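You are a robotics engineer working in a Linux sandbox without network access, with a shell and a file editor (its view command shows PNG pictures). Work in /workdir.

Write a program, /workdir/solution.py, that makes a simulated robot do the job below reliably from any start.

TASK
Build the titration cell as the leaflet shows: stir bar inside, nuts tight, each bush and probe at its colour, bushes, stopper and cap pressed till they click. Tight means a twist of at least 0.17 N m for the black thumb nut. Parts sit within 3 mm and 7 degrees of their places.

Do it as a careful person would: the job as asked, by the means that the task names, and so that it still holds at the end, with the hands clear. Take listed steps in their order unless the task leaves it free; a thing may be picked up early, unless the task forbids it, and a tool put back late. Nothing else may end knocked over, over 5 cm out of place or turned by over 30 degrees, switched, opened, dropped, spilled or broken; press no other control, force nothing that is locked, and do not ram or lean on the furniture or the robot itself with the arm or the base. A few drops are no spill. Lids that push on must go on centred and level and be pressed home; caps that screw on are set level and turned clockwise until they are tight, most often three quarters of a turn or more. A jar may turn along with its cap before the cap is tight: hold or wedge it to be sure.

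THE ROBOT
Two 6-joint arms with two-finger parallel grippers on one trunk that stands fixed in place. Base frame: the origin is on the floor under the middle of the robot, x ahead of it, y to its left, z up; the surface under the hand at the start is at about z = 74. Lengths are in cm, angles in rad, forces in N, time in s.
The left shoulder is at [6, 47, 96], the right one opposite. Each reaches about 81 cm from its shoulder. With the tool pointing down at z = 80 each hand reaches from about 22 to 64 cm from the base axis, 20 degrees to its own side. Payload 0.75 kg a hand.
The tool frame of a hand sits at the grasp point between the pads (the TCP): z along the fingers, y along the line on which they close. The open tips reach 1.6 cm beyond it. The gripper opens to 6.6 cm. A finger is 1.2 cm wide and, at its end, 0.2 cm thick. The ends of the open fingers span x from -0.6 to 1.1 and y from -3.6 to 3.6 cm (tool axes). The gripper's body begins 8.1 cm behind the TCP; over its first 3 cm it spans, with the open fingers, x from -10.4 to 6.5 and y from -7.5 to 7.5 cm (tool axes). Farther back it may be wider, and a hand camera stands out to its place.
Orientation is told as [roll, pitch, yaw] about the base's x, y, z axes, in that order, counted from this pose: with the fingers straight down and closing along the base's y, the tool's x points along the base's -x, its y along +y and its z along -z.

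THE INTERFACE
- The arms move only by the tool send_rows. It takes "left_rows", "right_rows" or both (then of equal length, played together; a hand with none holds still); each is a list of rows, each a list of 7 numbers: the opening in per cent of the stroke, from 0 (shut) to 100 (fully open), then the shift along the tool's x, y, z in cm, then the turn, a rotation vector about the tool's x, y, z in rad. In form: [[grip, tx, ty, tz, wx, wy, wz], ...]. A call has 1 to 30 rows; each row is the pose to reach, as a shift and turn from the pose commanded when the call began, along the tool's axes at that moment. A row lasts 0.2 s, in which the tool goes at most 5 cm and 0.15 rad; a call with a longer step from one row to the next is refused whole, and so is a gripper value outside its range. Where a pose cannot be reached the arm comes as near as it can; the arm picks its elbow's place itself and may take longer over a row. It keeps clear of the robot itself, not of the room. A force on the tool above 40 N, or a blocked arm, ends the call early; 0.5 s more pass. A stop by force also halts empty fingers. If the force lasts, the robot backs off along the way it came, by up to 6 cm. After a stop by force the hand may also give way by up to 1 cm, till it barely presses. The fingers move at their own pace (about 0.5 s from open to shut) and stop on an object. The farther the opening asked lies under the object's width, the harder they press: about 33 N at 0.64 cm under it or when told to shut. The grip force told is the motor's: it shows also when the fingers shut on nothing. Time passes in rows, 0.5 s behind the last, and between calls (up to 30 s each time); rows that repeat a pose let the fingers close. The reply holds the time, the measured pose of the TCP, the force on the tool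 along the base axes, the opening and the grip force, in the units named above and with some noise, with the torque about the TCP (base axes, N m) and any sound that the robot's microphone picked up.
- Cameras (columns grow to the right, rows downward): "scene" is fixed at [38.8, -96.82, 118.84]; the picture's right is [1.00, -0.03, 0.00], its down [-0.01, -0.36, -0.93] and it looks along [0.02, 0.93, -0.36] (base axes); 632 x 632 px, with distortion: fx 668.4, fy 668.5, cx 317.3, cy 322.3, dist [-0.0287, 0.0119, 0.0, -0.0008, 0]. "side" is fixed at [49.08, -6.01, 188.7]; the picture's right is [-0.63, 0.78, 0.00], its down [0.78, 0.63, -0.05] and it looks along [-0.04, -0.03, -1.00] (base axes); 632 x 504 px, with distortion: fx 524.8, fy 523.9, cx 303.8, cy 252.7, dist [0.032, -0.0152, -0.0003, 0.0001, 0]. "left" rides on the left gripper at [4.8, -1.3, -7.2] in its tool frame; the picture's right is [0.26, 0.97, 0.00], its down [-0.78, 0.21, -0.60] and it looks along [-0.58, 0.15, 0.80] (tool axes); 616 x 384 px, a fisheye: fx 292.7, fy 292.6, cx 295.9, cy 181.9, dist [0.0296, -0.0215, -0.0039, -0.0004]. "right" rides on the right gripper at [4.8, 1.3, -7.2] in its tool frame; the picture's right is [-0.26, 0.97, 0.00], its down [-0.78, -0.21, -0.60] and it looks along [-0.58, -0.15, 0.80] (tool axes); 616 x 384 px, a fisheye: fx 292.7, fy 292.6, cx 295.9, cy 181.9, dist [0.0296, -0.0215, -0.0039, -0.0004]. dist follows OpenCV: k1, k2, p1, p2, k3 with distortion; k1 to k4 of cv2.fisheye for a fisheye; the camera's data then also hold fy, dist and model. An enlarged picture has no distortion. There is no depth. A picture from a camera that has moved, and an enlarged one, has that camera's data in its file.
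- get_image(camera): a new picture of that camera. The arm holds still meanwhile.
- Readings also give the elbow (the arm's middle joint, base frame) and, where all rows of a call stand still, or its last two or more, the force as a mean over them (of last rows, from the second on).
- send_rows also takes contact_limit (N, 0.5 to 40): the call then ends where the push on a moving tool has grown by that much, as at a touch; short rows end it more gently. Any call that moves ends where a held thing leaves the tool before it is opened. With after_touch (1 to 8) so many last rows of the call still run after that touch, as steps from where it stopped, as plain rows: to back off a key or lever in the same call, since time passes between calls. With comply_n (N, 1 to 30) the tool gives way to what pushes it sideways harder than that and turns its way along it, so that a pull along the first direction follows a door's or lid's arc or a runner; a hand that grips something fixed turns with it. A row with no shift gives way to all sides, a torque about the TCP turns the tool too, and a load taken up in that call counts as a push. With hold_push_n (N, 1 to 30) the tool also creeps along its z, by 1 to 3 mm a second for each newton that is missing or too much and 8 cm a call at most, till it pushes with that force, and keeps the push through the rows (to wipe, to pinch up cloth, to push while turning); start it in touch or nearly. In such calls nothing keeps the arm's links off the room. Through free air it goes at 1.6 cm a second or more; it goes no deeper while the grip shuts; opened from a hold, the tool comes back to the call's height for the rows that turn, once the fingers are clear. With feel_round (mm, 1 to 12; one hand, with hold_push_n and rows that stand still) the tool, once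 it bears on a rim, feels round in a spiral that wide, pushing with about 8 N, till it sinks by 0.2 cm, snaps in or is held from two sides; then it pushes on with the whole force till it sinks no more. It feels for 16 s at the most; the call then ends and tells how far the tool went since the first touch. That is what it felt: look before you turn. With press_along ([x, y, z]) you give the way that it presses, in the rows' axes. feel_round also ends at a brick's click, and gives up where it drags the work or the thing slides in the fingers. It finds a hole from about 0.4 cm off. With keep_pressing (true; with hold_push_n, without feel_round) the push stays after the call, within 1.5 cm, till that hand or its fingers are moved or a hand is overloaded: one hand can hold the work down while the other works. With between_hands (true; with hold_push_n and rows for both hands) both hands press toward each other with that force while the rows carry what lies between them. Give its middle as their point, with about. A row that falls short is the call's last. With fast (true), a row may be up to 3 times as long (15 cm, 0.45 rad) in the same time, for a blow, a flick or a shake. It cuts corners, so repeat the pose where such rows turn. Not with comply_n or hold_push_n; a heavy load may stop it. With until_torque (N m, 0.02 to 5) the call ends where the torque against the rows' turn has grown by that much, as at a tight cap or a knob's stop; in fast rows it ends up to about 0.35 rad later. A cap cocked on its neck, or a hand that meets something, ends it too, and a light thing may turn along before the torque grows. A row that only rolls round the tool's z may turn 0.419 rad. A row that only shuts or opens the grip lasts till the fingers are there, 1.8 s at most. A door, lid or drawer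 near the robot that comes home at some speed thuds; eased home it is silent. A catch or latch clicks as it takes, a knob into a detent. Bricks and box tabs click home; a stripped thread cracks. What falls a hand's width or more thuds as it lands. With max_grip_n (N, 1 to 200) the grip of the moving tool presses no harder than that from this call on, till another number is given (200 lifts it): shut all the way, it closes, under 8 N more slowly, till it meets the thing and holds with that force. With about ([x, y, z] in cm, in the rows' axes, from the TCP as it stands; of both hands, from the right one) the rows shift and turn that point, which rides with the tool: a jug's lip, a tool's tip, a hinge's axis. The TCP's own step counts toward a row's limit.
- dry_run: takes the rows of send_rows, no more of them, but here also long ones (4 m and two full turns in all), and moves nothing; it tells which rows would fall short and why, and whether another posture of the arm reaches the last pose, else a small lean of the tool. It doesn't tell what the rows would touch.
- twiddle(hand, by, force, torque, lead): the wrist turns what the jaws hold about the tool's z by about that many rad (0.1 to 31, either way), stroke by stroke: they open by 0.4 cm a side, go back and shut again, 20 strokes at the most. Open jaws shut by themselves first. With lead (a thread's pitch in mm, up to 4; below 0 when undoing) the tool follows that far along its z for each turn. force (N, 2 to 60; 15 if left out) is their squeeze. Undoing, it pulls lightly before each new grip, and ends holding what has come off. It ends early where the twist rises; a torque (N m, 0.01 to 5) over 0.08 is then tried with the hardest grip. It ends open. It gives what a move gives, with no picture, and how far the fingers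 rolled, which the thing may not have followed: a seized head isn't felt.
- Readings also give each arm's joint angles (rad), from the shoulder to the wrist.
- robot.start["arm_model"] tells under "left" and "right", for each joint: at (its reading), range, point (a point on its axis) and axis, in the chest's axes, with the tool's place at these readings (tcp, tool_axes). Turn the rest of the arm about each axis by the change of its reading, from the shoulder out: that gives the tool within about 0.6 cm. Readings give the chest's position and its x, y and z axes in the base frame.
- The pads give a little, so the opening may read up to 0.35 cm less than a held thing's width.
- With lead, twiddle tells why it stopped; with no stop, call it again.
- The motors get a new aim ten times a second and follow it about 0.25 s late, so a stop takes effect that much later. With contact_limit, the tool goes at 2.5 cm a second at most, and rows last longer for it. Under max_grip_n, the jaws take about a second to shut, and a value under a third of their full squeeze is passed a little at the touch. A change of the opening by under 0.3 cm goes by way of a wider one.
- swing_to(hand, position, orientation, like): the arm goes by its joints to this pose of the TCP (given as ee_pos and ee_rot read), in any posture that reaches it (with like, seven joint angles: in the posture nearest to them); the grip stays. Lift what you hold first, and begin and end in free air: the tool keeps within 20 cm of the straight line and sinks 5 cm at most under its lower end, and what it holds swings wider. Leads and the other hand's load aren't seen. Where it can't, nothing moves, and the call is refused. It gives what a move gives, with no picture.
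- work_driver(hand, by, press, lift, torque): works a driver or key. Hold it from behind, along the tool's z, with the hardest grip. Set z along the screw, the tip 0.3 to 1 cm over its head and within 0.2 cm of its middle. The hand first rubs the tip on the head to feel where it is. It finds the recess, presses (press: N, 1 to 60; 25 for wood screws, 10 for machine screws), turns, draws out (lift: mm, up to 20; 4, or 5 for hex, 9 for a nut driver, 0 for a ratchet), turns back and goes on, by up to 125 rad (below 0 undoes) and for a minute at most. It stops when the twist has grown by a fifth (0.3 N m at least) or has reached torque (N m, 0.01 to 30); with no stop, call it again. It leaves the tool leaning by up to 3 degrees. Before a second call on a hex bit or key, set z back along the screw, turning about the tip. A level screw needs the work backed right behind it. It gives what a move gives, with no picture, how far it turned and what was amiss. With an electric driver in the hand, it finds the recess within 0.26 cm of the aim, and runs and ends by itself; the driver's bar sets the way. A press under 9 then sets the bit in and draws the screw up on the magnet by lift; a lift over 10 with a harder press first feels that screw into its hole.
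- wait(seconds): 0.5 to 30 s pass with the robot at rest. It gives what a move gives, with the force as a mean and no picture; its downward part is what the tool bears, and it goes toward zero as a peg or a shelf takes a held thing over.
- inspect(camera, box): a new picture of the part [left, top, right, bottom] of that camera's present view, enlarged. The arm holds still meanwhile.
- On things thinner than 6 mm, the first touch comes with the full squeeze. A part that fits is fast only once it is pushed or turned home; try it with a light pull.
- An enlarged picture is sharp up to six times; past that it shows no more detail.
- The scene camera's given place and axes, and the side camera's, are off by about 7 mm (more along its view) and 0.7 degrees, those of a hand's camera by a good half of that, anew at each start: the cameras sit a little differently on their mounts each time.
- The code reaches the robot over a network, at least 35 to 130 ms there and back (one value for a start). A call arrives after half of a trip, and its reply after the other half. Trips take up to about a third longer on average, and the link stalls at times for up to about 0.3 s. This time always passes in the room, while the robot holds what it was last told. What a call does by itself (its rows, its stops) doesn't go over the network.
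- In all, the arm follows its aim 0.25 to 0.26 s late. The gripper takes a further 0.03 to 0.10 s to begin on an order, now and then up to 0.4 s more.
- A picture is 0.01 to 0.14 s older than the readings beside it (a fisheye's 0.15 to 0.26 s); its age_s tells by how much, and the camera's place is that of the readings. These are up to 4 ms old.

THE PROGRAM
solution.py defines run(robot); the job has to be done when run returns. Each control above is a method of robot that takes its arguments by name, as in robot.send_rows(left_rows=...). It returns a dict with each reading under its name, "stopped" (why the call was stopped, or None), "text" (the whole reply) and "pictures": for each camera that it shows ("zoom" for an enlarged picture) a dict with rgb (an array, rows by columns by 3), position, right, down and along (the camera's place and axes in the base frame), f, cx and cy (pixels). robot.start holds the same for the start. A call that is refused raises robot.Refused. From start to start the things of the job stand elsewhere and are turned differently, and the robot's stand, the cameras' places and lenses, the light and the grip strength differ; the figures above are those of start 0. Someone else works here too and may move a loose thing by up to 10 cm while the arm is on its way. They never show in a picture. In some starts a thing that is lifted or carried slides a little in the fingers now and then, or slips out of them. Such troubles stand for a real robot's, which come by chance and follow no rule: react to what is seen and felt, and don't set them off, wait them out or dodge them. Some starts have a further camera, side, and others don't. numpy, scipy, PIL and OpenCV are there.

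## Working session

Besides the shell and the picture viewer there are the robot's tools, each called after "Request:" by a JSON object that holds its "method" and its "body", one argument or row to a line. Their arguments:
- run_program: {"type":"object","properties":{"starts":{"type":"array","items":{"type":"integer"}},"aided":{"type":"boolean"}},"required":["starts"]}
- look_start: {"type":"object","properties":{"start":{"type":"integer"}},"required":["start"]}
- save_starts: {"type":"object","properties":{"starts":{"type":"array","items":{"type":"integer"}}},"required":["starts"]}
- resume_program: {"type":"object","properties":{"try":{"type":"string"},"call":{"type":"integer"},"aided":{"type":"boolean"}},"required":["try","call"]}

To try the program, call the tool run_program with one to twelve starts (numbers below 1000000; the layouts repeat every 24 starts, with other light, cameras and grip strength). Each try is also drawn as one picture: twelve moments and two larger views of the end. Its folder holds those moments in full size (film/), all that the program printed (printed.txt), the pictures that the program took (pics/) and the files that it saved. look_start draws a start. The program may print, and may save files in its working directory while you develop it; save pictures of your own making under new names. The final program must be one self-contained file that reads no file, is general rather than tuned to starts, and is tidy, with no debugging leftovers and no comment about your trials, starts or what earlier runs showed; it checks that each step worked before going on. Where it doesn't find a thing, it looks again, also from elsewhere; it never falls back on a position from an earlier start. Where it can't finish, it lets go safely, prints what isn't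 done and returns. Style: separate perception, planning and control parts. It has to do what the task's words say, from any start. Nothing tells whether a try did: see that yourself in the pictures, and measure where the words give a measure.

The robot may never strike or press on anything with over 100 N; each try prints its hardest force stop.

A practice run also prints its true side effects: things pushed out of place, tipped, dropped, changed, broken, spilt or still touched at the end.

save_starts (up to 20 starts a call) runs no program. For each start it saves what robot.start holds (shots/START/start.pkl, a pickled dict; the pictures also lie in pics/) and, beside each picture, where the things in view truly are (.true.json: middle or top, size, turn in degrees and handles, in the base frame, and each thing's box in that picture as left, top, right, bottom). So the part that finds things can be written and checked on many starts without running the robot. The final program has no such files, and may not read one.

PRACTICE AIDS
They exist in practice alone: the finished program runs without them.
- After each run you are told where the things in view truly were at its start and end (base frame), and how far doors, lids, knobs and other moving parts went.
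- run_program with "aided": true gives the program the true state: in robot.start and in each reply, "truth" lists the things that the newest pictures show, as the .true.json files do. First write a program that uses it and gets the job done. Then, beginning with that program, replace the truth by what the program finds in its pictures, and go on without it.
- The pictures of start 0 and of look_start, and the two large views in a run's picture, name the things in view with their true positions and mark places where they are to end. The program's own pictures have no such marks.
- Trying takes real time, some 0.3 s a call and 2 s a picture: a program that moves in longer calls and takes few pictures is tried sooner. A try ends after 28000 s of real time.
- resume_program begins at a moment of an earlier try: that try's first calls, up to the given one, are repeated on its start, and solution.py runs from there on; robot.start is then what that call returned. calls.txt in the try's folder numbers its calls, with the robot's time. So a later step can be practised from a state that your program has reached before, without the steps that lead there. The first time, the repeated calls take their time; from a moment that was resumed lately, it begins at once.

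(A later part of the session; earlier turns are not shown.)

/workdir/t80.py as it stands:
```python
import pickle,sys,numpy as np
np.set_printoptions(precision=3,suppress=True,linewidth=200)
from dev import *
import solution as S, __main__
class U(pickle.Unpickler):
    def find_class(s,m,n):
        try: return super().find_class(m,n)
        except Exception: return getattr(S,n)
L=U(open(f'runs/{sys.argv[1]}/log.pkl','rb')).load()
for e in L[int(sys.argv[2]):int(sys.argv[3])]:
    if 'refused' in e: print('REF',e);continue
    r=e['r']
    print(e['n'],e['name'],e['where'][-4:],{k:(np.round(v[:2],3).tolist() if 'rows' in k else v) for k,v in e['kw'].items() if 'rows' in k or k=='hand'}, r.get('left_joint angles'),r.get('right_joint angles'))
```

Request:
{"method": "run_program", "body": {
  "starts": [32,26,28,29,34,39,43,44,45,47],
  "aided": true
}}

```text
start 32: the program ran to its end; ended at 1429 s after 1059 calls; force stops 7, the hardest at 40 N; side effects: none; picture: runs/035_start32/film.png
truly, at the start (base frame, cm): long stir bar middle [28.8, -7.3, 74.5], turned -46.0 degrees; cell lid middle [51.6, 24.5, 75.5], turned -100.0 degrees; blue electrode middle [53.0, -34.3, 79.8], turned -66.0 degrees; yellow temperature probe middle [47.4, -34.1, 79.4], turned -66.0 degrees; red dosing tip middle [49.5, -38.7, 79.6], turned -66.0 degrees; green gas frit middle [51.0, -29.8, 79.4], turned -66.0 degrees; orange drying tube middle [55.1, -38.9, 81.3], turned -66.0 degrees; black thumb nut middle [33.1, 23.5, 74.7], turned 126.0 degrees; black thumb nut middle [31.4, 14.8, 74.7], turned 106.0 degrees; blue port bush middle [47.0, 11.2, 75.1], turned -61.0 degrees; yellow port bush middle [30.1, 9.7, 75.1], turned 31.0 degrees; red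 port bush middle [33.7, -17.5, 75.1], turned -6.0 degrees; green port bush middle [39.5, -34.1, 75.1], turned 8.0 degrees; orange port bush middle [34.9, -9.7, 75.1], turned 155.0 degrees; orange drying tube cap middle [34.7, -32.9, 74.6], turned -1.0 degrees; purple stopper middle [40.5, -24.5, 75.5], turned -60.0 degrees
truly, at the end (base frame, cm): long stir bar middle [47.9, -10.0, 78.3], turned -140.0 degrees; cell lid middle [47.9, -10.1, 85.5], turned -90.0 degrees; blue electrode middle [51.2, -10.1, 85.2], turned -68.0 degrees; yellow temperature probe middle [48.9, -13.3, 84.8], turned -7.0 degrees; red dosing tip middle [49.4, -38.7, 79.6], turned -65.0 degrees; green gas frit middle [45.3, -8.2, 84.8], turned -29.0 degrees; orange drying tube middle [48.9, -7.0, 86.7], turned -39.0 degrees; black thumb nut middle [49.4, -2.2, 86.3], turned 124.0 degrees; black thumb nut middle [49.4, -17.8, 86.3], turned 62.0 degrees; blue port bush middle [51.2, -10.1, 85.1], turned -90.0 degrees; yellow port bush middle [49.0, -13.2, 85.1], turned 0.0 degrees; red port bush middle [45.3, -12.0, 85.2], turned -39.0 degrees; green port bush middle [45.3, -8.2, 85.1], turned 7.0 degrees; orange port bush middle [49.0, -7.0, 85.1], turned 155.0 degrees; orange drying tube cap middle [48.9, -7.0, 90.3], turned 5.0 degrees; purple stopper middle [47.9, -10.1, 87.1], turned -21.0 degrees
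DROP stir bar k 1 @ 73 from [29. -7. 80.] w 0.0 to [([28.9, -7.3, 74.5], 0)]
DROP right thumb nut k 2 @ 205 from [32. 15. 95.] w 0.0 to [([49.4, -2.2, 86.3], 0), ([31.7, 14.7, 74.7], 0)]
DROP orange bush k 1 @ 266 from [35. -9. 81.] w 0.0 to [([34.9, -9.6, 75.1], 0)]
DROP blue bush k 1 @ 318 from [47. 11. 81.] w 0.0 to [([47.1, 11.2, 75.1], 0)]
DROP yellow bush k 1 @ 423 from [30. 10. 82.] w 0.02 to [([30.3, 9.8, 75.1], 0)]
DROP red bush k 3 @ 489 from [ 46. -11.  93.] w 0.01 to [([45.3, -12.0, 85.2], 0)]
FAILED red bush stopped in row 2 (right hand): the force on the tool passed its limit at 40 N (the readings are from after the stop); the commanded pose is now the measured one [([45.4, -12.0, 85.2], 0)]
DROP stopper k 2 @ 793 from [ 41. -24.  96.] w 0.0 to [([41.0, -24.4, 75.5], 0)]
DROP orange probe k 2 @ 846 from [ 55. -39. 100.] w 0.01 to [([55.1, -38.9, 81.3], 0)]
DROP blue probe k 4 @ 898 from [ 52. -10.  97.] w 0.0 to [([51.2, -10.1, 85.2], 0)]
DROP green probe k 2 @ 927 from [ 51. -29. 101.] w 0.0 to [([50.8, -29.8, 79.4], 0)]
DROP yellow probe k 1 @ 980 from [ 48. -34.  90.] w 0.0 to [([47.4, -34.2, 79.4], 0)]
end 1056 t=1758 02:57:11

start 26: the program ran to its end; ended at 1160 s after 888 calls; force stops 0; side effects: none; picture: runs/035_start26/film.png
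truly, at the start (base frame, cm): long stir bar middle [41.6, -7.5, 74.5], turned -49.0 degrees; cell lid middle [63.1, 16.3, 75.5], turned 89.0 degrees; blue electrode middle [63.1, -24.2, 79.8], turned -122.0 degrees; yellow temperature probe middle [60.2, -19.4, 79.4], turned -122.0 degrees; red dosing tip middle [57.5, -23.7, 79.6], turned -122.0 degrees; green gas frit middle [65.7, -19.9, 79.4], turned -122.0 degrees; orange drying tube middle [60.5, -28.5, 81.3], turned -122.0 degrees; black thumb nut middle [34.3, 22.6, 74.7], turned 132.0 degrees; black thumb nut middle [38.7, 10.6, 74.7], turned 145.0 degrees; blue port bush middle [46.5, 21.1, 75.1], turned 108.0 degrees; yellow port bush middle [44.6, 10.4, 75.1], turned 136.0 degrees; red port bush middle [41.1, -16.2, 75.1], turned -5.0 degrees; green port bush middle [49.0, -24.7, 75.1], turned -84.0 degrees; orange port bush middle [39.6, 3.7, 75.1], turned 149.0 degrees; orange drying tube cap middle [46.1, -29.0, 74.6], turned 64.0 degrees; purple stopper middle [48.9, -18.4, 75.5], turned 54.0 degrees
truly, at the end (base frame, cm): long stir bar middle [53.6, -4.5, 78.3], turned -139.0 degrees; cell lid middle [53.0, -5.0, 85.5], turned -90.0 degrees; blue electrode middle [63.1, -24.2, 79.8], turned -122.0 degrees; yellow temperature probe middle [60.2, -19.4, 79.4], turned -122.0 degrees; red dosing tip middle [57.5, -23.7, 79.6], turned -122.0 degrees; green gas frit middle [65.7, -19.9, 79.4], turned -122.0 degrees; orange drying tube middle [60.5, -28.5, 81.3], turned -122.0 degrees; black thumb nut middle [54.4, -12.8, 86.3], turned 134.0 degrees; black thumb nut middle [54.4, 2.8, 86.3], turned -141.0 degrees; blue port bush middle [56.3, -5.0, 85.1], turned 49.0 degrees; yellow port bush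 middle [54.3, -8.0, 85.6], turned 148.0 degrees; red port bush middle [50.3, -6.9, 85.1], turned -3.0 degrees; green port bush middle [50.3, -3.1, 85.1], turned -58.0 degrees; orange port bush middle [54.0, -1.9, 85.1], turned 151.0 degrees; orange drying tube cap middle [46.1, -29.0, 74.6], turned 64.0 degrees; purple stopper middle [53.0, -5.0, 87.1], turned 83.0 degrees
DROP right thumb nut k 3 @ 233 from [41. -3. 83.] w 0.01 to [([40.9, -3.0, 74.7], 0), ([54.4, 2.8, 86.3], 0)]
DROP blue bush k 1 @ 323 from [47. 21. 81.] w 0.0 to [([46.6, 21.1, 75.1], 0)]
DROP green bush k 4 @ 397 from [50. -3. 90.] w 0.0 to [([50.3, -3.1, 85.2], 0)]
DROP yellow bush k 4 @ 512 from [54. -8. 89.] w 0.01 to [([54.3, -8.0, 85.6], 30)]
FAILED yellow bush the yellow bush is nowhere to be seen [([54.3, -8.0, 85.6], 30)]
Traceback (most recent call last):
  File "solution.py", line 2630, in run
    try: main(job)
         ~~~~^^^^^
  File "solution.py", line 2705, in main
    for part in job.planner.in_order(step):
                ~~~~~~~~~~~~~~~~~~~~^^^^^^
  File "solution.py", line 1767, in in_order
    return sorted(parts, key=lambda part: -flat_distance(part.home.p, shoulder))
  File "solution.py", line 1767, in <lambda>
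    return sorted(parts, key=lambda part: -flat_distance(part.home.p, shoulder))
                                                         ^^^^^^^^^
  File "solution.py", line 534, in home
    return self.host.pose @ self.seat
           ~~~~~~~~~~~~~~~^~~~~~~~~~~
TypeError: unsupported operand type(s) for @: 'NoneType' and 'Pose'

end 888 t=1373 02:57:37

start 28: the program ran to its end; ended at 1026 s after 734 calls; force stops 0; side effects: none; picture: runs/035_start28/film.png
truly, at the start (base frame, cm): long stir bar middle [47.0, 10.5, 74.5], turned 144.0 degrees; cell lid middle [62.3, 26.3, 75.5], turned -16.0 degrees; blue electrode middle [63.1, -29.8, 79.8], turned -60.0 degrees; yellow temperature probe middle [57.5, -30.2, 79.4], turned -60.0 degrees; red dosing tip middle [60.0, -34.5, 79.6], turned -60.0 degrees; green gas frit middle [60.6, -25.5, 79.4], turned -60.0 degrees; orange drying tube middle [65.6, -34.2, 81.3], turned -60.0 degrees; black thumb nut middle [35.8, 22.4, 74.7], turned -21.0 degrees; black thumb nut middle [35.4, 7.2, 74.7], turned 168.0 degrees; blue port bush middle [43.5, 26.5, 75.1], turned 161.0 degrees; yellow port bush middle [47.4, 21.5, 75.1], turned 14.0 degrees; red port bush middle [45.0, -19.6, 75.1], turned -62.0 degrees; green port bush middle [47.9, -33.2, 75.1], turned 172.0 degrees; orange port bush middle [41.3, 0.1, 75.1], turned -48.0 degrees; orange drying tube cap middle [47.1, -37.9, 74.6], turned -101.0 degrees; purple stopper middle [41.5, -27.6, 75.5], turned -155.0 degrees
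truly, at the end (base frame, cm): long stir bar middle [53.6, -4.5, 78.3], turned 43.0 degrees; cell lid middle [53.0, -5.0, 85.5], turned -90.0 degrees; blue electrode middle [56.3, -4.9, 85.2], turned -31.0 degrees; yellow temperature probe middle [54.0, -8.2, 84.8], turned -37.0 degrees; red dosing tip middle [50.4, -6.9, 85.0], turned -34.0 degrees; green gas frit middle [50.3, -3.0, 84.8], turned -29.0 degrees; orange drying tube middle [54.0, -1.8, 86.7], turned -39.0 degrees; black thumb nut middle [54.4, -12.8, 86.3], turned -50.0 degrees; black thumb nut middle [54.4, 2.8, 85.8], turned -85.0 degrees; blue port bush middle [56.3, -5.0, 85.1], turned 69.0 degrees; yellow port bush middle [54.1, -8.1, 85.1], turned -18.0 degrees; red port bush middle [50.4, -7.0, 85.1], turned -59.0 degrees; green port bush middle [50.3, -3.1, 85.1], turned -163.0 degrees; orange port bush middle [54.0, -1.9, 85.1], turned -31.0 degrees; orange drying tube cap middle [54.0, -1.8, 90.3], turned -54.0 degrees; purple stopper middle [53.0, -5.0, 87.1], turned -140.0 degrees
DROP left thumb nut k 1 @ 155 from [35.  7. 80.] w 0.0 to [([35.8, 22.4, 74.7], 0), ([33.4, 10.3, 74.7], 180)]
DROP right thumb nut k 2 @ 202 from [36. 22. 80.] w 0.01 to [([36.0, 22.4, 74.7], 0), ([54.4, 2.8, 85.8], 180)]
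DROP orange bush k 1 @ 281 from [41.  0. 81.] w 0.01 to [([41.2, 0.3, 75.1], 0)]
DROP yellow bush k 1 @ 407 from [47. 22. 81.] w 0.0 to [([47.3, 21.5, 75.1], 0)]
DROP red bush k 4 @ 460 from [50. -7. 89.] w 0.0 to [([50.3, -7.0, 85.2], 0)]
DROP blue probe k 1 @ 549 from [ 62. -30.  91.] w 0.01 to [([63.1, -29.9, 79.8], 0)]
DROP cap k 1 @ 693 from [ 46. -38.  80.] w 0.0 to [([47.4, -40.0, 74.6], 0)]
end 734 t=1330 02:57:11

start 29: the program ran to its end; ended at 1082 s after 1047 calls; force stops 0; side effects: none; picture: runs/035_start29/film.png
truly, at the start (base frame, cm): long stir bar middle [48.4, 20.8, 74.5], turned -42.0 degrees; cell lid middle [68.1, 23.8, 75.5], turned 7.0 degrees; blue electrode middle [63.1, -26.7, 79.8], turned -65.0 degrees; yellow temperature probe middle [57.5, -26.5, 79.4], turned -65.0 degrees; red dosing tip middle [59.6, -31.0, 79.6], turned -65.0 degrees; green gas frit middle [61.0, -22.1, 79.4], turned -65.0 degrees; orange drying tube middle [65.2, -31.2, 81.3], turned -65.0 degrees; black thumb nut middle [40.3, 23.4, 74.7], turned -102.0 degrees; black thumb nut middle [38.2, 12.8, 74.7], turned -110.0 degrees; blue port bush middle [47.7, 26.0, 75.1], turned -63.0 degrees; yellow port bush middle [55.2, 18.4, 75.1], turned -30.0 degrees; red port bush middle [50.2, -13.8, 75.1], turned -111.0 degrees; green port bush middle [49.5, -36.7, 75.1], turned 104.0 degrees; orange port bush middle [42.2, -1.7, 75.1], turned 16.0 degrees; orange drying tube cap middle [37.3, -18.8, 74.6], turned 158.0 degrees; purple stopper middle [45.9, -5.9, 75.5], turned -53.0 degrees
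truly, at the end (base frame, cm): long stir bar middle [48.6, 21.0, 74.5], turned -43.0 degrees; cell lid middle [57.9, 0.0, 85.5], turned -90.0 degrees; blue electrode middle [63.1, -26.7, 79.8], turned -65.0 degrees; yellow temperature probe middle [57.5, -26.5, 79.4], turned -65.0 degrees; red dosing tip middle [59.6, -31.0, 79.6], turned -65.0 degrees; green gas frit middle [61.0, -22.1, 79.4], turned -65.0 degrees; orange drying tube middle [65.2, -31.2, 81.3], turned -65.0 degrees; black thumb nut middle [59.4, 7.8, 86.3], turned -103.0 degrees; black thumb nut middle [59.4, -7.8, 86.3], turned -137.0 degrees; blue port bush middle [61.2, 0.0, 85.1], turned -48.0 degrees; yellow port bush middle [58.9, -3.1, 85.1], turned -61.0 degrees; red port bush middle [55.4, -2.2, 85.6], turned -85.0 degrees; green port bush middle [55.2, 2.0, 85.1], turned 119.0 degrees; orange port bush middle [58.9, 3.2, 85.1], turned -44.0 degrees; orange drying tube cap middle [37.3, -18.8, 74.6], turned 158.0 degrees; purple stopper middle [57.9, 0.0, 87.1], turned -83.0 degrees
FAILED stir bar the left arm finds no way [([48.5, 20.7, 103.4], 1)]
DROP lid k 1 @ 243 from [67. 25. 81.] w 0.0 to [([68.0, 24.1, 75.5], 0)]
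DROP right thumb nut k 1 @ 321 from [38. 13. 80.] w 0.0 to [([59.4, 7.8, 86.3], 0), ([38.1, 12.8, 74.7], 0)]
DROP blue bush k 1 @ 411 from [47. 27. 81.] w 0.01 to [([47.5, 26.1, 75.1], 0)]
DROP red bush k 3 @ 518 from [55. -1. 93.] w 0.0 to [([55.4, -2.2, 85.6], 30)]
FAILED red bush the red bush is nowhere to be seen [([55.4, -2.2, 85.6], 30)]
Traceback (most recent call last):
  File "solution.py", line 2630, in run
    try: main(job)
         ~~~~^^^^^
  File "solution.py", line 2705, in main
    for part in job.planner.in_order(step):
                ~~~~~~~~~~~~~~~~~~~~^^^^^^
  File "solution.py", line 1767, in in_order
    return sorted(parts, key=lambda part: -flat_distance(part.home.p, shoulder))
  File "solution.py", line 1767, in <lambda>
    return sorted(parts, key=lambda part: -flat_distance(part.home.p, shoulder))
                                                         ^^^^^^^^^
  File "solution.py", line 534, in home
    return self.host.pose @ self.seat
           ~~~~~~~~~~~~~~~^~~~~~~~~~~
TypeError: unsupported operand type(s) for @: 'NoneType' and 'Pose'

end 809 t=1379 02:57:41

start 34: the program ran to its end; ended at 1455 s after 1251 calls; force stops 0; side effects: none; picture: runs/035_start34/film.png
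truly, at the start (base frame, cm): long stir bar middle [34.1, -5.4, 74.5], turned -116.0 degrees; cell lid middle [55.7, 13.0, 75.5], turned -106.0 degrees; blue electrode middle [58.8, -36.9, 79.8], turned -124.0 degrees; yellow temperature probe middle [56.1, -32.0, 79.4], turned -124.0 degrees; red dosing tip middle [53.3, -36.2, 79.6], turned -124.0 degrees; green gas frit middle [61.6, -32.8, 79.4], turned -124.0 degrees; orange drying tube middle [56.0, -41.0, 81.3], turned -124.0 degrees; black thumb nut middle [30.1, 17.5, 74.7], turned 107.0 degrees; black thumb nut middle [29.4, 1.9, 74.7], turned 130.0 degrees; blue port bush middle [44.7, 19.7, 75.1], turned 142.0 degrees; yellow port bush middle [39.4, 7.3, 75.1], turned -29.0 degrees; red port bush middle [51.8, -23.1, 75.1], turned -177.0 degrees; green port bush middle [41.0, -35.0, 75.1], turned 108.0 degrees; orange port bush middle [35.9, 3.2, 75.1], turned 22.0 degrees; orange drying tube cap middle [30.9, -44.1, 74.6], turned -111.0 degrees; purple stopper middle [32.5, -15.9, 75.5], turned -5.0 degrees
truly, at the end (base frame, cm): long stir bar middle [48.0, -9.9, 78.3], turned -140.0 degrees; cell lid middle [47.9, -10.0, 85.5], turned -90.0 degrees; blue electrode middle [51.2, -10.0, 85.2], turned -103.0 degrees; yellow temperature probe middle [48.9, -13.2, 84.8], turned -108.0 degrees; red dosing tip middle [45.2, -11.9, 85.0], turned -133.0 degrees; green gas frit middle [45.3, -8.1, 84.8], turned -119.0 degrees; orange drying tube middle [48.9, -6.9, 86.7], turned -95.0 degrees; black thumb nut middle [49.4, -17.8, 86.3], turned 47.0 degrees; black thumb nut middle [49.4, -2.2, 86.3], turned 94.0 degrees; blue port bush middle [51.2, -10.0, 85.1], turned 80.0 degrees; yellow port bush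 middle [48.9, -13.2, 85.1], turned -14.0 degrees; red port bush middle [45.3, -11.9, 85.1], turned 137.0 degrees; green port bush middle [45.3, -8.1, 85.1], turned 110.0 degrees; orange port bush middle [49.0, -6.9, 85.1], turned 8.0 degrees; orange drying tube cap middle [35.8, -37.5, 75.1], turned 150.0 degrees; purple stopper middle [32.3, -19.8, 75.5], turned -1.0 degrees
DROP right thumb nut k 1 @ 241 from [32. 17. 80.] w 0.01 to [([30.2, 17.5, 74.7], 0), ([49.4, -2.2, 86.3], 0)]
DROP green bush k 1 @ 399 from [ 42. -35.  81.] w 0.01 to [([41.2, -35.0, 75.1], 0)]
DROP stopper k 1 @ 506 from [ 34. -16.  82.] w 0.0 to [([32.3, -19.8, 75.5], 180)]
FAILED stopper the stopper is nowhere to be seen [([32.3, -19.8, 75.5], 180)]
DROP orange probe k 1 @ 766 from [ 57. -41.  90.] w 0.0 to [([56.0, -41.0, 81.3], 0)]
DROP green probe k 4 @ 851 from [46. -9. 96.] w 0.0 to [([45.2, -8.1, 84.8], 0)]
DROP yellow probe k 1 @ 879 from [ 57. -33.  91.] w 0.0 to [([56.1, -32.0, 79.4], 0)]
DROP cap k 2 @ 963 from [ 31. -45.  97.] w 0.0 to [([28.5, -48.0, 74.6], 180)]
FAILED cap the right arm finds no way [([54.5, -36.0, 105.4], 116)]
end 1069 t=1788 02:57:11

start 39: the program ran to its end; ended at 1130 s after 838 calls; force stops 0; side effects: none; picture: runs/035_start39/film.png
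truly, at the start (base frame, cm): long stir bar middle [29.9, 24.1, 74.5], turned -106.0 degrees; cell lid middle [54.3, 36.6, 75.5], turned 107.0 degrees; blue electrode middle [59.3, -9.1, 79.8], turned -114.0 degrees; yellow temperature probe middle [55.7, -4.8, 79.4], turned -114.0 degrees; red dosing tip middle [53.7, -9.3, 79.6], turned -114.0 degrees; green gas frit middle [61.3, -4.5, 79.4], turned -114.0 degrees; orange drying tube middle [57.3, -13.6, 81.3], turned -114.0 degrees; black thumb nut middle [27.5, 40.2, 74.7], turned 49.0 degrees; black thumb nut middle [29.6, 32.7, 74.7], turned -34.0 degrees; blue port bush middle [50.6, 22.4, 75.1], turned -87.0 degrees; yellow port bush middle [37.8, 28.7, 75.1], turned 76.0 degrees; red port bush middle [46.3, -5.4, 75.1], turned -15.0 degrees; green port bush middle [54.2, -29.7, 75.1], turned 41.0 degrees; orange port bush middle [31.9, 12.3, 75.1], turned 23.0 degrees; orange drying tube cap middle [39.5, -19.8, 74.6], turned 74.0 degrees; purple stopper middle [36.4, -2.6, 75.5], turned -84.0 degrees
truly, at the end (base frame, cm): long stir bar middle [49.0, 8.9, 78.3], turned -41.0 degrees; cell lid middle [48.0, 10.0, 85.5], turned -90.0 degrees; blue electrode middle [51.3, 9.9, 85.2], turned -57.0 degrees; yellow temperature probe middle [49.0, 6.9, 84.8], turned -110.0 degrees; red dosing tip middle [45.3, 8.1, 85.0], turned -120.0 degrees; green gas frit middle [45.3, 11.9, 84.8], turned -121.0 degrees; orange drying tube middle [56.7, 5.5, 74.8], turned 175.0 degrees; black thumb nut middle [49.4, 2.2, 85.8], turned 68.0 degrees; black thumb nut middle [49.4, 17.8, 86.3], turned -35.0 degrees; blue port bush middle [51.3, 10.0, 85.1], turned -12.0 degrees; yellow port bush middle [49.0, 6.8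, 85.1], turned 61.0 degrees; red port bush middle [45.3, 8.1, 85.1], turned 16.0 degrees; green port bush middle [45.3, 11.9, 85.1], turned 69.0 degrees; orange port bush middle [49.0, 13.1, 85.1], turned 21.0 degrees; orange drying tube cap middle [39.5, -19.8, 74.6], turned 74.0 degrees; purple stopper middle [48.0, 10.0, 87.1], turned -3.0 degrees
DROP stir bar k 4 @ 91 from [49.  9. 87.] w 0.0 to [([49.0, 8.9, 78.3], 180)]
DROP lid k 4 @ 116 from [48. 10. 90.] w 0.0 to [([47.9, 10.0, 85.5], 0)]
DROP right thumb nut k 3 @ 176 from [47. 33. 99.] w 0.0 to [([57.1, 32.2, 74.7], 180), ([49.4, 17.8, 86.3], 0)]
DROP orange bush k 1 @ 228 from [32. 12. 81.] w 0.0 to [([31.9, 12.2, 75.1], 0)]
DROP blue bush k 2 @ 277 from [51. 22. 98.] w 0.02 to [([50.8, 22.4, 75.1], 0)]
DROP stopper k 4 @ 417 from [48. 10. 92.] w 0.0 to [([45.9, 15.5, 85.8], 90)]
DROP orange probe k 3 @ 473 from [ 56.  -1. 100.] w 0.0 to [([56.7, 5.5, 74.8], 90)]
FAILED orange probe the orange probe is nowhere to be seen [([56.7, 5.5, 74.8], 90)]
DROP blue probe k 3 @ 690 from [ 51.  10. 102.] w 0.0 to [([51.2, 10.0, 85.2], 0)]
DROP green probe k 1 @ 720 from [61. -5. 90.] w 0.02 to [([61.4, -4.5, 79.4], 0)]
Traceback (most recent call last):
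  File "solution.py", line 2630, in run
    try: main(job)
         ~~~~^^^^^
  File "solution.py", line 2705, in main
    for part in job.planner.in_order(step):
                ~~~~~~~~~~~~~~~~~~~~^^^^^^
  File "solution.py", line 1767, in in_order
    return sorted(parts, key=lambda part: -flat_distance(part.home.p, shoulder))
  File "solution.py", line 1767, in <lambda>
    return sorted(parts, key=lambda part: -flat_distance(part.home.p, shoulder))
                                                         ^^^^^^^^^
  File "solution.py", line 534, in home
    return self.host.pose @ self.seat
           ~~~~~~~~~~~~~~~^~~~~~~~~~~
TypeError: unsupported operand type(s) for @: 'NoneType' and 'Pose'

end 834 t=1445 02:57:03

start 43: the program ran to its end; ended at 1427 s after 1139 calls; force stops 0; side effects: none; picture: runs/035_start43/film.png
truly, at the start (base frame, cm): long stir bar middle [31.2, -9.3, 74.5], turned -97.0 degrees; cell lid middle [59.1, 14.9, 75.5], turned -83.0 degrees; blue electrode middle [59.1, -29.8, 79.8], turned -87.0 degrees; yellow temperature probe middle [54.0, -27.5, 79.4], turned -87.0 degrees; red dosing tip middle [54.2, -32.5, 79.6], turned -87.0 degrees; green gas frit middle [58.9, -24.8, 79.4], turned -87.0 degrees; orange drying tube middle [59.4, -34.8, 81.3], turned -87.0 degrees; black thumb nut middle [35.4, 11.2, 74.7], turned 30.0 degrees; black thumb nut middle [34.0, -2.1, 74.7], turned 75.0 degrees; blue port bush middle [40.8, 12.7, 75.1], turned 89.0 degrees; yellow port bush middle [45.0, 11.2, 75.1], turned -119.0 degrees; red port bush middle [32.5, -13.8, 75.1], turned -162.0 degrees; green port bush middle [46.2, -26.3, 75.1], turned -18.0 degrees; orange port bush middle [40.0, 6.1, 75.1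], turned 130.0 degrees; orange drying tube cap middle [38.9, -27.0, 74.6], turned 163.0 degrees; purple stopper middle [27.2, -22.9, 75.5], turned -159.0 degrees
truly, at the end (base frame, cm): long stir bar middle [48.4, -9.8, 78.3], turned -144.0 degrees; cell lid middle [47.9, -10.1, 85.5], turned -90.0 degrees; blue electrode middle [59.1, -29.8, 79.8], turned -87.0 degrees; yellow temperature probe middle [54.0, -27.5, 79.4], turned -87.0 degrees; red dosing tip middle [54.2, -32.5, 79.6], turned -87.0 degrees; green gas frit middle [58.9, -24.8, 79.4], turned -87.0 degrees; orange drying tube middle [59.4, -34.8, 81.3], turned -87.0 degrees; black thumb nut middle [49.4, -17.8, 86.3], turned -13.0 degrees; black thumb nut middle [49.4, -2.2, 86.3], turned 73.0 degrees; blue port bush middle [51.2, -10.1, 85.1], turned 60.0 degrees; yellow port bush middle [50.5, 1.1, 74.9], turned 114.0 degrees; red port bush middle [45.2, -12.0, 85.2], turned -147.0 degrees; green port bush middle [45.3, -8.1, 85.1], turned -33.0 degrees; orange port bush middle [48.9, -6.9, 85.1], turned 128.0 degrees; orange drying tube cap middle [38.9, -27.0, 74.6], turned 163.0 degrees; purple stopper middle [50.1, -8.3, 85.8], turned 104.0 degrees
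DROP lid k 3 @ 117 from [58. 16. 93.] w 0.0 to [([57.2, 15.9, 75.5], 0)]
DROP left thumb nut k 2 @ 172 from [34. -2. 92.] w 0.03 to [([35.4, 11.2, 74.7], 0), ([34.2, -2.2, 74.7], 0)]
DROP orange bush k 1 @ 261 from [40.  7. 82.] w 0.0 to [([39.9, 6.3, 75.1], 0)]
DROP yellow bush k 1 @ 379 from [45. 11. 81.] w 0.02 to [([50.5, 1.1, 74.9], 90)]
FAILED yellow bush the yellow bush is nowhere to be seen [([50.5, 1.1, 74.9], 90)]
DROP red bush k 3 @ 647 from [ 46. -12.  93.] w 0.0 to [([45.2, -12.0, 85.2], 0)]
FAILED red bush the red bush is nowhere to be seen [([45.2, -12.0, 85.2], 0)]
DROP stopper k 4 @ 916 from [ 48. -10.  92.] w 0.01 to [([50.1, -8.3, 85.8], 90)]
FAILED stopper the stopper is nowhere to be seen [([50.1, -8.3, 85.8], 90)]
Traceback (most recent call last):
  File "solution.py", line 2630, in run
    try: main(job)
         ~~~~^^^^^
  File "solution.py", line 2705, in main
    for part in job.planner.in_order(step):
                ~~~~~~~~~~~~~~~~~~~~^^^^^^
  File "solution.py", line 1767, in in_order
    return sorted(parts, key=lambda part: -flat_distance(part.home.p, shoulder))
  File "solution.py", line 1767, in <lambda>
    return sorted(parts, key=lambda part: -flat_distance(part.home.p, shoulder))
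                                                         ^^^^^^^^^
  File "solution.py", line 534, in home
    return self.host.pose @ self.seat
           ~~~~~~~~~~~~~~~^~~~~~~~~~~
TypeError: unsupported operand type(s) for @: 'NoneType' and 'Pose'

end 1137 t=1721 02:56:29

start 44: the program ran to its end; ended at 1646 s after 1243 calls; force stops 0; side effects: none; picture: runs/035_start44/film.png
truly, at the start (base frame, cm): long stir bar middle [42.2, 1.4, 74.5], turned -66.0 degrees; cell lid middle [61.1, 18.4, 75.5], turned -90.0 degrees; blue electrode middle [57.4, -27.8, 79.8], turned -73.0 degrees; yellow temperature probe middle [51.9, -26.9, 79.4], turned -73.0 degrees; red dosing tip middle [53.4, -31.7, 79.6], turned -73.0 degrees; green gas frit middle [55.9, -23.1, 79.4], turned -73.0 degrees; orange drying tube middle [58.9, -32.6, 81.3], turned -73.0 degrees; black thumb nut middle [38.2, 24.2, 74.7], turned -157.0 degrees; black thumb nut middle [41.2, 16.5, 74.7], turned -132.0 degrees; blue port bush middle [34.2, 11.3, 75.1], turned -148.0 degrees; yellow port bush middle [52.7, 8.1, 75.1], turned 115.0 degrees; red port bush middle [40.1, -9.1, 75.1], turned -75.0 degrees; green port bush middle [44.6, -32.0, 75.1], turned 34.0 degrees; orange port bush middle [44.3, 9.1, 75.1], turned 135.0 degrees; orange drying tube cap middle [34.6, -27.6, 74.6], turned 13.0 degrees; purple stopper middle [31.9, -19.7, 75.5], turned 26.0 degrees
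truly, at the end (base frame, cm): long stir bar middle [34.0, 2.1, 74.5], turned -99.0 degrees; cell lid middle [53.0, -5.0, 85.5], turned -91.0 degrees; blue electrode middle [56.3, -5.0, 85.2], turned -34.0 degrees; yellow temperature probe middle [53.9, -8.1, 84.8], turned -70.0 degrees; red dosing tip middle [50.3, -6.9, 85.0], turned -31.0 degrees; green gas frit middle [50.4, -3.0, 84.8], turned -39.0 degrees; orange drying tube middle [54.0, -1.8, 86.7], turned -33.0 degrees; black thumb nut middle [54.4, -12.8, 86.3], turned 160.0 degrees; black thumb nut middle [42.8, 25.7, 74.7], turned -85.0 degrees; blue port bush middle [56.3, -5.0, 85.1], turned 151.0 degrees; yellow port bush middle [54.0, -8.1, 85.1], turned 147.0 degrees; red port bush middle [50.3, -6.9, 85.1], turned -70.0 degrees; green port bush middle [50.3, -3.0, 85.1], turned 20.0 degrees; orange port bush middle [54.0, -1.8, 85.1], turned 135.0 degrees; orange drying tube cap middle [54.0, -1.8, 90.3], turned -83.0 degrees; purple stopper middle [53.0, -5.0, 87.1], turned -4.0 degrees
DROP stir bar k 1 @ 69 from [42.  1. 80.] w 0.0 to [([42.6, 0.7, 74.5], 0)]
FAILED stir bar the stir bar is nowhere to be seen [([34.0, 2.1, 74.5], 0)]
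DROP lid k 1 @ 441 from [61. 19. 81.] w 0.03 to [([60.9, 18.6, 75.5], 0)]
DROP left thumb nut k 2 @ 492 from [41. 17. 92.] w 0.0 to [([38.2, 24.2, 74.7], 0), ([41.1, 16.3, 74.7], 0)]
DROP right thumb nut k 1 @ 547 from [38. 24. 80.] w 0.04 to [([38.3, 24.1, 74.7], 0), ([54.4, 2.8, 86.3], 0)]
DROP orange bush k 1 @ 613 from [44.  9. 81.] w 0.02 to [([44.3, 9.0, 75.1], 0)]
DROP blue bush k 1 @ 670 from [34. 12. 81.] w 0.0 to [([34.2, 11.5, 75.1], 0)]
DROP red bush k 1 @ 782 from [40. -9. 81.] w 0.0 to [([40.3, -9.2, 75.1], 0)]
DROP orange probe k 2 @ 854 from [ 59. -32.  98.] w 0.0 to [([58.9, -32.6, 81.3], 0)]
DROP blue probe k 3 @ 904 from [ 56.  -4. 101.] w 0.0 to [([56.2, -5.0, 85.2], 0)]
DROP red probe k 1 @ 1017 from [ 54. -32.  90.] w 0.0 to [([53.3, -31.7, 79.6], 0)]
DROP cap k 3 @ 1068 from [54. -2. 97.] w 0.0 to [([53.7, 0.9, 86.1], 90)]
end 1236 t=1973 02:56:31

start 45: the program ran to its end; ended at 1288 s after 910 calls; force stops 0; side effects: none; picture: runs/035_start45/film.png
truly, at the start (base frame, cm): long stir bar middle [37.2, 15.0, 74.5], turned -174.0 degrees; cell lid middle [56.8, 22.6, 75.5], turned 69.0 degrees; blue electrode middle [54.7, -25.8, 79.8], turned -100.0 degrees; yellow temperature probe middle [50.3, -22.4, 79.4], turned -100.0 degrees; red dosing tip middle [49.3, -27.3, 79.6], turned -100.0 degrees; green gas frit middle [55.6, -20.8, 79.4], turned -100.0 degrees; orange drying tube middle [53.8, -30.7, 81.3], turned -100.0 degrees; black thumb nut middle [34.6, 28.2, 74.7], turned 12.0 degrees; black thumb nut middle [34.2, 21.3, 74.7], turned -50.0 degrees; blue port bush middle [45.5, 26.1, 75.1], turned -146.0 degrees; yellow port bush middle [40.4, 27.5, 75.1], turned 149.0 degrees; red port bush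 middle [34.7, -9.6, 75.1], turned 123.0 degrees; green port bush middle [30.7, -29.1, 75.1], turned 132.0 degrees; orange port bush middle [42.7, 19.7, 75.1], turned 113.0 degrees; orange drying tube cap middle [39.3, -20.7, 74.6], turned 135.0 degrees; purple stopper middle [34.8, -4.4, 75.5], turned -138.0 degrees
truly, at the end (base frame, cm): long stir bar middle [48.5, 0.3, 78.3], turned -131.0 degrees; cell lid middle [48.1, 0.0, 85.5], turned -90.0 degrees; blue electrode middle [51.3, 0.0, 85.3], turned -18.0 degrees; yellow temperature probe middle [49.1, -3.1, 84.9], turned -24.0 degrees; red dosing tip middle [45.5, -1.9, 85.1], turned 1.0 degrees; green gas frit middle [45.4, 1.9, 84.9], turned -31.0 degrees; orange drying tube middle [49.1, 3.1, 86.7], turned -26.0 degrees; black thumb nut middle [49.4, 7.8, 86.3], turned -2.0 degrees; black thumb nut middle [49.4, -7.8, 86.3], turned -57.0 degrees; blue port bush middle [51.4, 0.0, 85.2], turned -122.0 degrees; yellow port bush middle [49.1, -3.1, 85.2], turned 50.0 degrees; red port bush middle [45.5, -1.9, 85.2], turned -160.0 degrees; green port bush middle [45.4, 2.0, 85.2], turned 44.0 degrees; orange port bush middle [49.1, 3.2, 85.1], turned 83.0 degrees; orange drying tube cap middle [49.1, 3.1, 90.3], turned 160.0 degrees; purple stopper middle [48.1, 0.0, 87.1], turned -136.0 degrees
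DROP stir bar k 1 @ 71 from [37. 15. 79.] w 0.0 to [([37.1, 15.1, 74.5], 0)]
DROP lid k 1 @ 177 from [56. 22. 80.] w 0.01 to [([56.3, 22.6, 75.5], 0)]
DROP yellow bush k 4 @ 382 from [48. -3. 89.] w 0.0 to [([48.9, -3.2, 85.2], 0)]
DROP orange probe k 1 @ 481 from [ 53. -31.  89.] w 0.0 to [([53.8, -30.7, 81.3], 0)]
DROP blue probe k 1 @ 531 from [ 54. -26.  91.] w 0.01 to [([54.7, -25.7, 79.8], 0)]
DROP red probe k 2 @ 648 from [ 49. -27. 100.] w 0.0 to [([49.4, -27.2, 79.6], 0)]
DROP cap k 1 @ 700 from [ 38. -21.  80.] w 0.0 to [([39.2, -20.7, 74.6], 0)]
end 908 t=1790 02:56:30

start 47: the program ran to its end; ended at 1031 s after 731 calls; force stops 0; side effects: none; picture: runs/035_start47/film.png
truly, at the start (base frame, cm): long stir bar middle [28.2, 23.0, 74.5], turned 69.0 degrees; cell lid middle [49.6, 18.9, 75.5], turned 155.0 degrees; blue electrode middle [53.7, -22.6, 79.8], turned -64.0 degrees; yellow temperature probe middle [48.2, -22.5, 79.4], turned -64.0 degrees; red dosing tip middle [50.3, -27.0, 79.6], turned -64.0 degrees; green gas frit middle [51.6, -18.1, 79.4], turned -64.0 degrees; orange drying tube middle [55.9, -27.1, 81.3], turned -64.0 degrees; black thumb nut middle [23.7, 28.9, 74.7], turned 55.0 degrees; black thumb nut middle [34.7, 24.9, 74.7], turned 167.0 degrees; blue port bush middle [32.9, 33.2, 75.1], turned -131.0 degrees; yellow port bush middle [32.2, 11.1, 75.1], turned -148.0 degrees; red port bush middle [33.1, -7.8, 75.1], turned 128.0 degrees; green port bush middle [36.9, -18.6, 75.1], turned 163.0 degrees; orange port bush middle [26.1, 8.2, 75.1], turned 111.0 degrees; orange drying tube cap middle [25.0, -34.9, 74.6], turned 73.0 degrees; purple stopper middle [31.9, -12.2, 75.5], turned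 -140.0 degrees
truly, at the end (base frame, cm): long stir bar middle [43.0, 0.1, 78.3], turned 129.0 degrees; cell lid middle [42.9, 0.0, 85.5], turned -90.0 degrees; blue electrode middle [53.7, -22.6, 79.8], turned -64.0 degrees; yellow temperature probe middle [48.2, -22.5, 79.4], turned -64.0 degrees; red dosing tip middle [50.3, -27.0, 79.6], turned -64.0 degrees; green gas frit middle [51.6, -18.1, 79.4], turned -64.0 degrees; orange drying tube middle [55.9, -27.1, 81.3], turned -64.0 degrees; black thumb nut middle [44.4, -7.8, 86.3], turned 132.0 degrees; black thumb nut middle [44.4, 7.8, 86.3], turned 167.0 degrees; blue port bush middle [46.2, 0.0, 85.1], turned -130.0 degrees; yellow port bush middle [44.0, -3.2, 85.1], turned -132.0 degrees; red port bush middle [40.3, -2.0, 85.1], turned 114.0 degrees; green port bush middle [40.3, 1.9, 85.1], turned 133.0 degrees; orange port bush middle [43.8, 3.3, 85.7], turned 65.0 degrees; orange drying tube cap middle [25.0, -34.9, 74.6], turned 73.0 degrees; purple stopper middle [42.9, 0.0, 87.1], turned -125.0 degrees
DROP stir bar k 2 @ 88 from [28. 23. 80.] w 0.01 to [([28.2, 23.0, 74.5], 0)]
DROP orange bush k 3 @ 306 from [44.  3. 93.] w 0.0 to [([43.8, 3.4, 85.7], 66)]
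FAILED orange bush the orange bush is nowhere to be seen [([43.8, 3.4, 85.7], 66)]
DROP blue bush k 1 @ 547 from [33. 33. 81.] w 0.0 to [([33.2, 33.2, 75.1], 0)]
DROP yellow bush k 1 @ 622 from [32. 12. 81.] w 0.0 to [([32.2, 11.0, 75.1], 0)]
Traceback (most recent call last):
  File "solution.py", line 2630, in run
    try: main(job)
         ~~~~^^^^^
  File "solution.py", line 2705, in main
    for part in job.planner.in_order(step):
                ~~~~~~~~~~~~~~~~~~~~^^^^^^
  File "solution.py", line 1767, in in_order
    return sorted(parts, key=lambda part: -flat_distance(part.home.p, shoulder))
  File "solution.py", line 1767, in <lambda>
    return sorted(parts, key=lambda part: -flat_distance(part.home.p, shoulder))
                                                         ^^^^^^^^^
  File "solution.py", line 534, in home
    return self.host.pose @ self.seat
           ~~~~~~~~~~~~~~~^~~~~~~~~~~
TypeError: unsupported operand type(s) for @: 'NoneType' and 'Pose'

end 723 t=1322 02:56:28
```

```bash
cd /workdir; export OMP_NUM_THREADS=1; sed -n 1,200p runs/035_start29/dev.txt | grep -v '    match' | head -60 | uniq -c | cut -c1-150; python3 t80.py 035_start29 58 100 | cut -c1-60,200-330 | head -50
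```

```text
      1 cell 0.85 [57.53  0.48 74.  ]
      1 [57] t=149 cpu=32 survey
      1 leg stir bar [('left', 20, np.float64(2.8)), ('left', 42, np.float64(8.5))]
      1   spot#1 stir bar 0.56
      1 TROUBLE the stir bar is not where it was
      1   finding stir bar [48.22 21.57]
      1 leg stir bar [('left', 20, np.float64(5.7)), ('left', 42, np.float64(8.2))]
      1   spot#2 stir bar 0.55
      1 TROUBLE the stir bar is not where it was
      1   finding stir bar [48.08 21.4 ]
      1 leg stir bar [('left', 20, np.float64(8.7)), ('left', 42, np.float64(8.2))]
      1   spot#3 stir bar 0.56
      1 TROUBLE the stir bar is not where it was
      1   finding stir bar [48.08 21.39]
      1 leg stir bar [('left', 20, np.float64(11.7)), ('left', 42, np.float64(8.2))]
      1   spot#4 stir bar 0.55
      1 TROUBLE the stir bar is not where it was
      1   finding stir bar [48.08 21.38]
      1 leg stir bar [('left', 20, np.float64(14.7)), ('left', 42, np.float64(8.2))]
      1   spot#5 stir bar 0.55
      1 TROUBLE the stir bar is not where it was
      1   finding stir bar [48.06 21.4 ]
      1   finding stir bar [46.   22.71]
      1   finding stir bar [61.   22.71]
      1   finding stir bar [43.   -2.29]
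      1   finding stir bar [ 46.   -26.29]
      1   finding stir bar [ 63.   -26.29]
      1 leg stir bar [('left', 48, np.float64(7.6)), ('right', 48, np.float64(9.0))]
      1   spot#6 stir bar 0.67
      1    grip 0.81 [ 0.113  0.051  0.007 -0.001  0.005 -0.001]
     30 REFUSED swing_to it found no way there; nothing moved
59 send_rows ['cross', 'track', 'send', '__call__'] {'left_r66, 0.161, 0.456, -0.433] [0.696, 0.319, 0.0, 1.401, 0.0, 1.318, -0.038]
60 send_rows ['approach', 'open_to', 'send', '__call__'] {'l, -0.038]
61 inspect ['approach', 'spot', 'zoom', '__call__'] {} None 
62 wait ['install', 'persist', 'take_stock', '__call__'] {} 
63 swing_to ['travel', 'cross', 'swing', '__call__'] {'hand'
64 send_rows ['cross', 'track', 'send', '__call__'] {'left_r -0.005, 1.293, -0.093] [0.695, 0.321, 0.0, 1.401, 0.0, 1.318, -0.038]
65 send_rows ['look_from', 'open_to', 'send', '__call__'] {', -0.038]
66 get_image ['find', 'look_from', 'take', '__call__'] {} No
67 swing_to ['travel', 'cross', 'swing', '__call__'] {'hand'
68 send_rows ['cross', 'track', 'send', '__call__'] {'left_r, -0.286, 0.857, 0.895] [0.695, 0.321, 0.0, 1.401, 0.0, 1.318, -0.038]
69 get_image ['find', 'look_from', 'take', '__call__'] {} No
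70 swing_to ['travel', 'cross', 'swing', '__call__'] {'hand'
71 send_rows ['cross', 'track', 'send', '__call__'] {'left_r74, 0.88, -1.072] [0.695, 0.321, 0.0, 1.401, 0.0, 1.318, -0.038]
72 get_image ['find', 'look_from', 'take', '__call__'] {} No
73 swing_to ['travel', 'cross', 'swing', '__call__'] {'hand'
74 send_rows ['cross', 'track', 'send', '__call__'] {'left_r0.136, 0.445, -0.391] [0.695, 0.323, 0.0, 1.401, 0.0, 1.318, -0.038]
75 send_rows ['approach', 'open_to', 'send', '__call__'] {'l -0.038]
76 inspect ['approach', 'spot', 'zoom', '__call__'] {} None 
77 wait ['install', 'persist', 'take_stock', '__call__'] {} 
78 send_rows ['cross', 'track', 'send', '__call__'] {'left_r.773, 0.136, 0.464, -0.391] [0.695, 0.323, 0.0, 1.401, 0.0, 1.318, -0.038]
79 swing_to ['travel', 'cross', 'swing', '__call__'] {'hand'
80 send_rows ['cross', 'track', 'send', '__call__'] {'left_r, -0.005, 1.295, -0.096] [0.695, 0.323, 0.0, 1.401, 0.0, 1.318, -0.038]
81 send_rows ['look_from', 'open_to', 'send', '__call__'] {'8, -0.038]
82 get_image ['find', 'look_from', 'take', '__call__'] {} No
83 swing_to ['travel', 'cross', 'swing', '__call__'] {'hand'
84 send_rows ['cross', 'track', 'send', '__call__'] {'left_r0.695, 0.323, 0.0, 1.401, 0.0, 1.318, -0.038]
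85 get_image ['find', 'look_from', 'take', '__call__'] {} No
86 swing_to ['travel', 'cross', 'swing', '__call__'] {'hand'
87 send_rows ['cross', 'track', 'send', '__call__'] {'left_r1, 0.883, -1.077] [0.695, 0.323, 0.0, 1.401, 0.0, 1.318, -0.038]
88 get_image ['find', 'look_from', 'take', '__call__'] {} No
89 swing_to ['travel', 'cross', 'swing', '__call__'] {'hand'
90 send_rows ['cross', 'track', 'send', '__call__'] {'left_r, 0.14, 0.443, -0.393] [0.695, 0.323, 0.0, 1.401, 0.0, 1.318, -0.038]
91 send_rows ['approach', 'open_to', 'send', '__call__'] {'l-0.038]
92 inspect ['approach', 'spot', 'zoom', '__call__'] {} None 
93 wait ['install', 'persist', 'take_stock', '__call__'] {} 
94 send_rows ['cross', 'track', 'send', '__call__'] {'left_r.772, 0.138, 0.463, -0.391] [0.695, 0.323, 0.0, 1.401, 0.0, 1.318, -0.038]
95 swing_to ['travel', 'cross', 'swing', '__call__'] {'hand'
96 send_rows ['cross', 'track', 'send', '__call__'] {'left_r, -0.003, 1.286, -0.098] [0.695, 0.323, 0.0, 1.401, 0.0, 1.318, -0.038]
97 send_rows ['look_from', 'open_to', 'send', '__call__'] {'8, -0.038]
98 get_image ['find', 'look_from', 'take', '__call__'] {} No
99 swing_to ['travel', 'cross', 'swing', '__call__'] {'hand'
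100 send_rows ['cross', 'track', 'send', '__call__'] {'left_, -0.288, 0.86, 0.894] [0.695, 0.325, 0.0, 1.401, 0.0, 1.318, -0.038]
```

```bash
cd /workdir; export OMP_NUM_THREADS=1; cat cat.py; python3 - <<'E'
import cv2,numpy as np
a=[cv2.imread(f'runs/035_start29/dbg_{k:03d}.jpg') for k in (1,6)]
a+=[cv2.imread(f'runs/035_start{s}/dbg_001.jpg') for s in (45,44)]
a=[cv2.resize(i[:616,:616],None,fx=.8,fy=.8) for i in a]
cv2.imwrite('v/a.png',np.vstack([np.hstack(a[:2]),np.hstack(a[2:])]))
E
grep -h 'spot#.* stir bar' runs/03[0-5]*/dev.txt | awk '{printf "%s ",$4}'; echo; for r in 44 45; do sed -n '/survey/,/] .* stir bar/p' runs/035_start$r/dev.txt | head -60 | cut -c1-150; done
```

```text
import sys,cv2,numpy as np
run=sys.argv[1];s=float(sys.argv[2])
ims=[cv2.imread(f'/workdir/runs/{run}/dbg_{int(k):03d}.jpg') for k in sys.argv[3:]]
W=max(i.shape[1] for i in ims)
im=np.vstack([np.pad(i,((0,0),(0,W-i.shape[1]),(0,0))) for i in ims])
cv2.imwrite('/workdir/v/a.png',cv2.resize(im,None,fx=s,fy=s,interpolation=cv2.INTER_AREA))
0.8 0.85 0.8 0.97 0.83 0.8 0.83 0.97 0.85 0.85 0.85 0.85 0.83 0.82 0.82 0.8 0.78 0.8 0.0 0.97 0.0 0.83 0.57 0.53 0.5 0.45 0.52 0.38 0.48 0.47 0.83 0.83 0.88 0.85 0.78 0.7 0.78 0.72 0.84 0.72 0.75 0.94 0.7 0.73 0.66 0.89 0.89 0.91 0.86 0.92 0.8 0.95 0.78 0.8 0.56 0.55 0.56 0.55 0.55 0.67 0.69 0.66 0.89 0.62 0.58 0.53 0.97 0.61 0.83 0.64 0.88 0.73 0.89 0.91 0.61 0.58 0.66 0.62 0.53 0.66 0.64 0.91 0.58 0.5 0.7 0.92 0.64 0.98 0.64 0.56 0.88 0.58 0.52 0.9 
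[59] t=142 cpu=32 survey
leg stir bar [('left', 20, np.float64(2.6)), ('right', 28, np.float64(5.4))]
  spot#1 stir bar 0.89
   grip 0.79 [ 0.08   0.079 -0.018 -0.009  0.003 -0.004]
DROP stir bar k 1 @ 69 from [42.  1. 80.] w 0.0 to [([42.6, 0.7, 74.5], 0)]
TROUBLE dropped
  finding stir bar [42.28  1.56]
    match stir bar 1.19@42.6,1.0,74.4
    match stir bar 0.40@48.7,-6.1,78.3
leg stir bar [('left', 20, np.float64(2.5)), ('right', 28, np.float64(5.5))]
  spot#2 stir bar 0.91
   grip 0.79 [ 0.086  0.024  0.008 -0.001  0.002 -0.004]
leg stir bar [('right', 28, np.float64(5.5))]
  spot#3 stir bar 0.61
TROUBLE the stir bar is not where it was
  finding stir bar [33.91  2.49]
    match stir bar 1.07@33.9,2.2,74.4
leg stir bar [('right', 28, np.float64(8.5))]
  spot#4 stir bar 0.58
TROUBLE the stir bar is not where it was
  finding stir bar [33.92  2.24]
    match stir bar 0.93@33.9,2.2,74.4
leg stir bar [('left', 20, np.float64(2.7)), ('right', 28, np.float64(5.4))]
  spot#5 stir bar 0.66
TROUBLE the stir bar is not where it was
  finding stir bar [33.91  2.21]
    match stir bar 0.81@33.9,2.2,74.4
leg stir bar [('right', 0, np.float64(3.7)), ('right', 28, np.float64(5.6))]
  spot#6 stir bar 0.62
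TROUBLE the stir bar is not where it was
  finding stir bar [33.92  2.19]
    match stir bar 0.67@33.9,2.3,74.4
  finding stir bar [38.   -7.68]
    match stir bar 0.57@33.9,2.4,74.4
  finding stir bar [41.   17.32]
    match stir bar 0.63@33.9,2.1,74.4
  finding stir bar [56.   17.32]
  finding stir bar [ 41.   -31.68]
  finding stir bar [ 58.   -31.68]
leg stir bar [('right', 28, np.float64(11.5))]
  spot#7 stir bar 0.53
TROUBLE the stir bar is not where it was
  finding stir bar [33.92  2.27]
    match stir bar 0.57@33.9,2.2,74.4
  finding stir bar [38.   -7.68]
    match stir bar 0.42@33.9,2.3,74.4
  finding stir bar [41.   17.32]
    match stir bar 0.53@33.9,2.2,74.4
  finding stir bar [56.   17.32]
  finding stir bar [ 41.   -31.68]
  finding stir bar [ 58.   -31.68]
leg stir bar [('left', 20, np.float64(5.7)), ('right', 28, np.float64(5.5))]
  spot#8 stir bar 0.66
TROUBLE the stir bar is not where it was
  finding stir bar [33.92  2.22]
    match stir bar 0.46@33.9,2.2,74.4 0.44@49.3,4.2,74.4
  finding stir bar [38.   -7.68]
    match stir bar 0.39@46.8,-12.7,77.8
  finding stir bar [41.   17.32]
  finding stir bar [56.   17.32]
[59] t=168 cpu=35 survey
leg stir bar [('left', 28, np.float64(5.9))]
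  spot#1 stir bar 0.91
   grip 0.81 [-0.073 -0.103  0.016  0.003 -0.007 -0.008]
DROP stir bar k 1 @ 71 from [37. 15. 79.] w 0.0 to [([37.1, 15.1, 74.5], 0)]
TROUBLE dropped
  finding stir bar [36.67 15.  ]
    match stir bar 1.16@36.8,15.0,74.4
leg stir bar [('left', 28, np.float64(5.9))]
  spot#2 stir bar 0.58
TROUBLE the stir bar is not where it was
  finding stir bar [36.82 14.99]
    match stir bar 1.04@36.8,15.0,74.4
leg stir bar [('left', 28, np.float64(8.9))]
  spot#3 stir bar 0.5
TROUBLE the stir bar is not where it was
  finding stir bar [36.82 15.  ]
    match stir bar 0.92@36.8,15.0,74.4
leg stir bar [('left', 20, np.float64(3.1)), ('right', 28, np.float64(5.5))]
  spot#4 stir bar 0.7
   grip 0.8 [-0.077  0.031  0.021 -0.015 -0.008  0.002]
leg stir bar [('right', 28, np.float64(5.5))]
  spot#5 stir bar 0.92
   grip 0.8 [-0.029  0.09  -0.027  0.003 -0.006 -0.002]
  finding stir bar [47.58 -0.2 ]
    match stir bar 0.96@48.2,0.3,78.3
[166] t=377 cpu=66 stir bar
```

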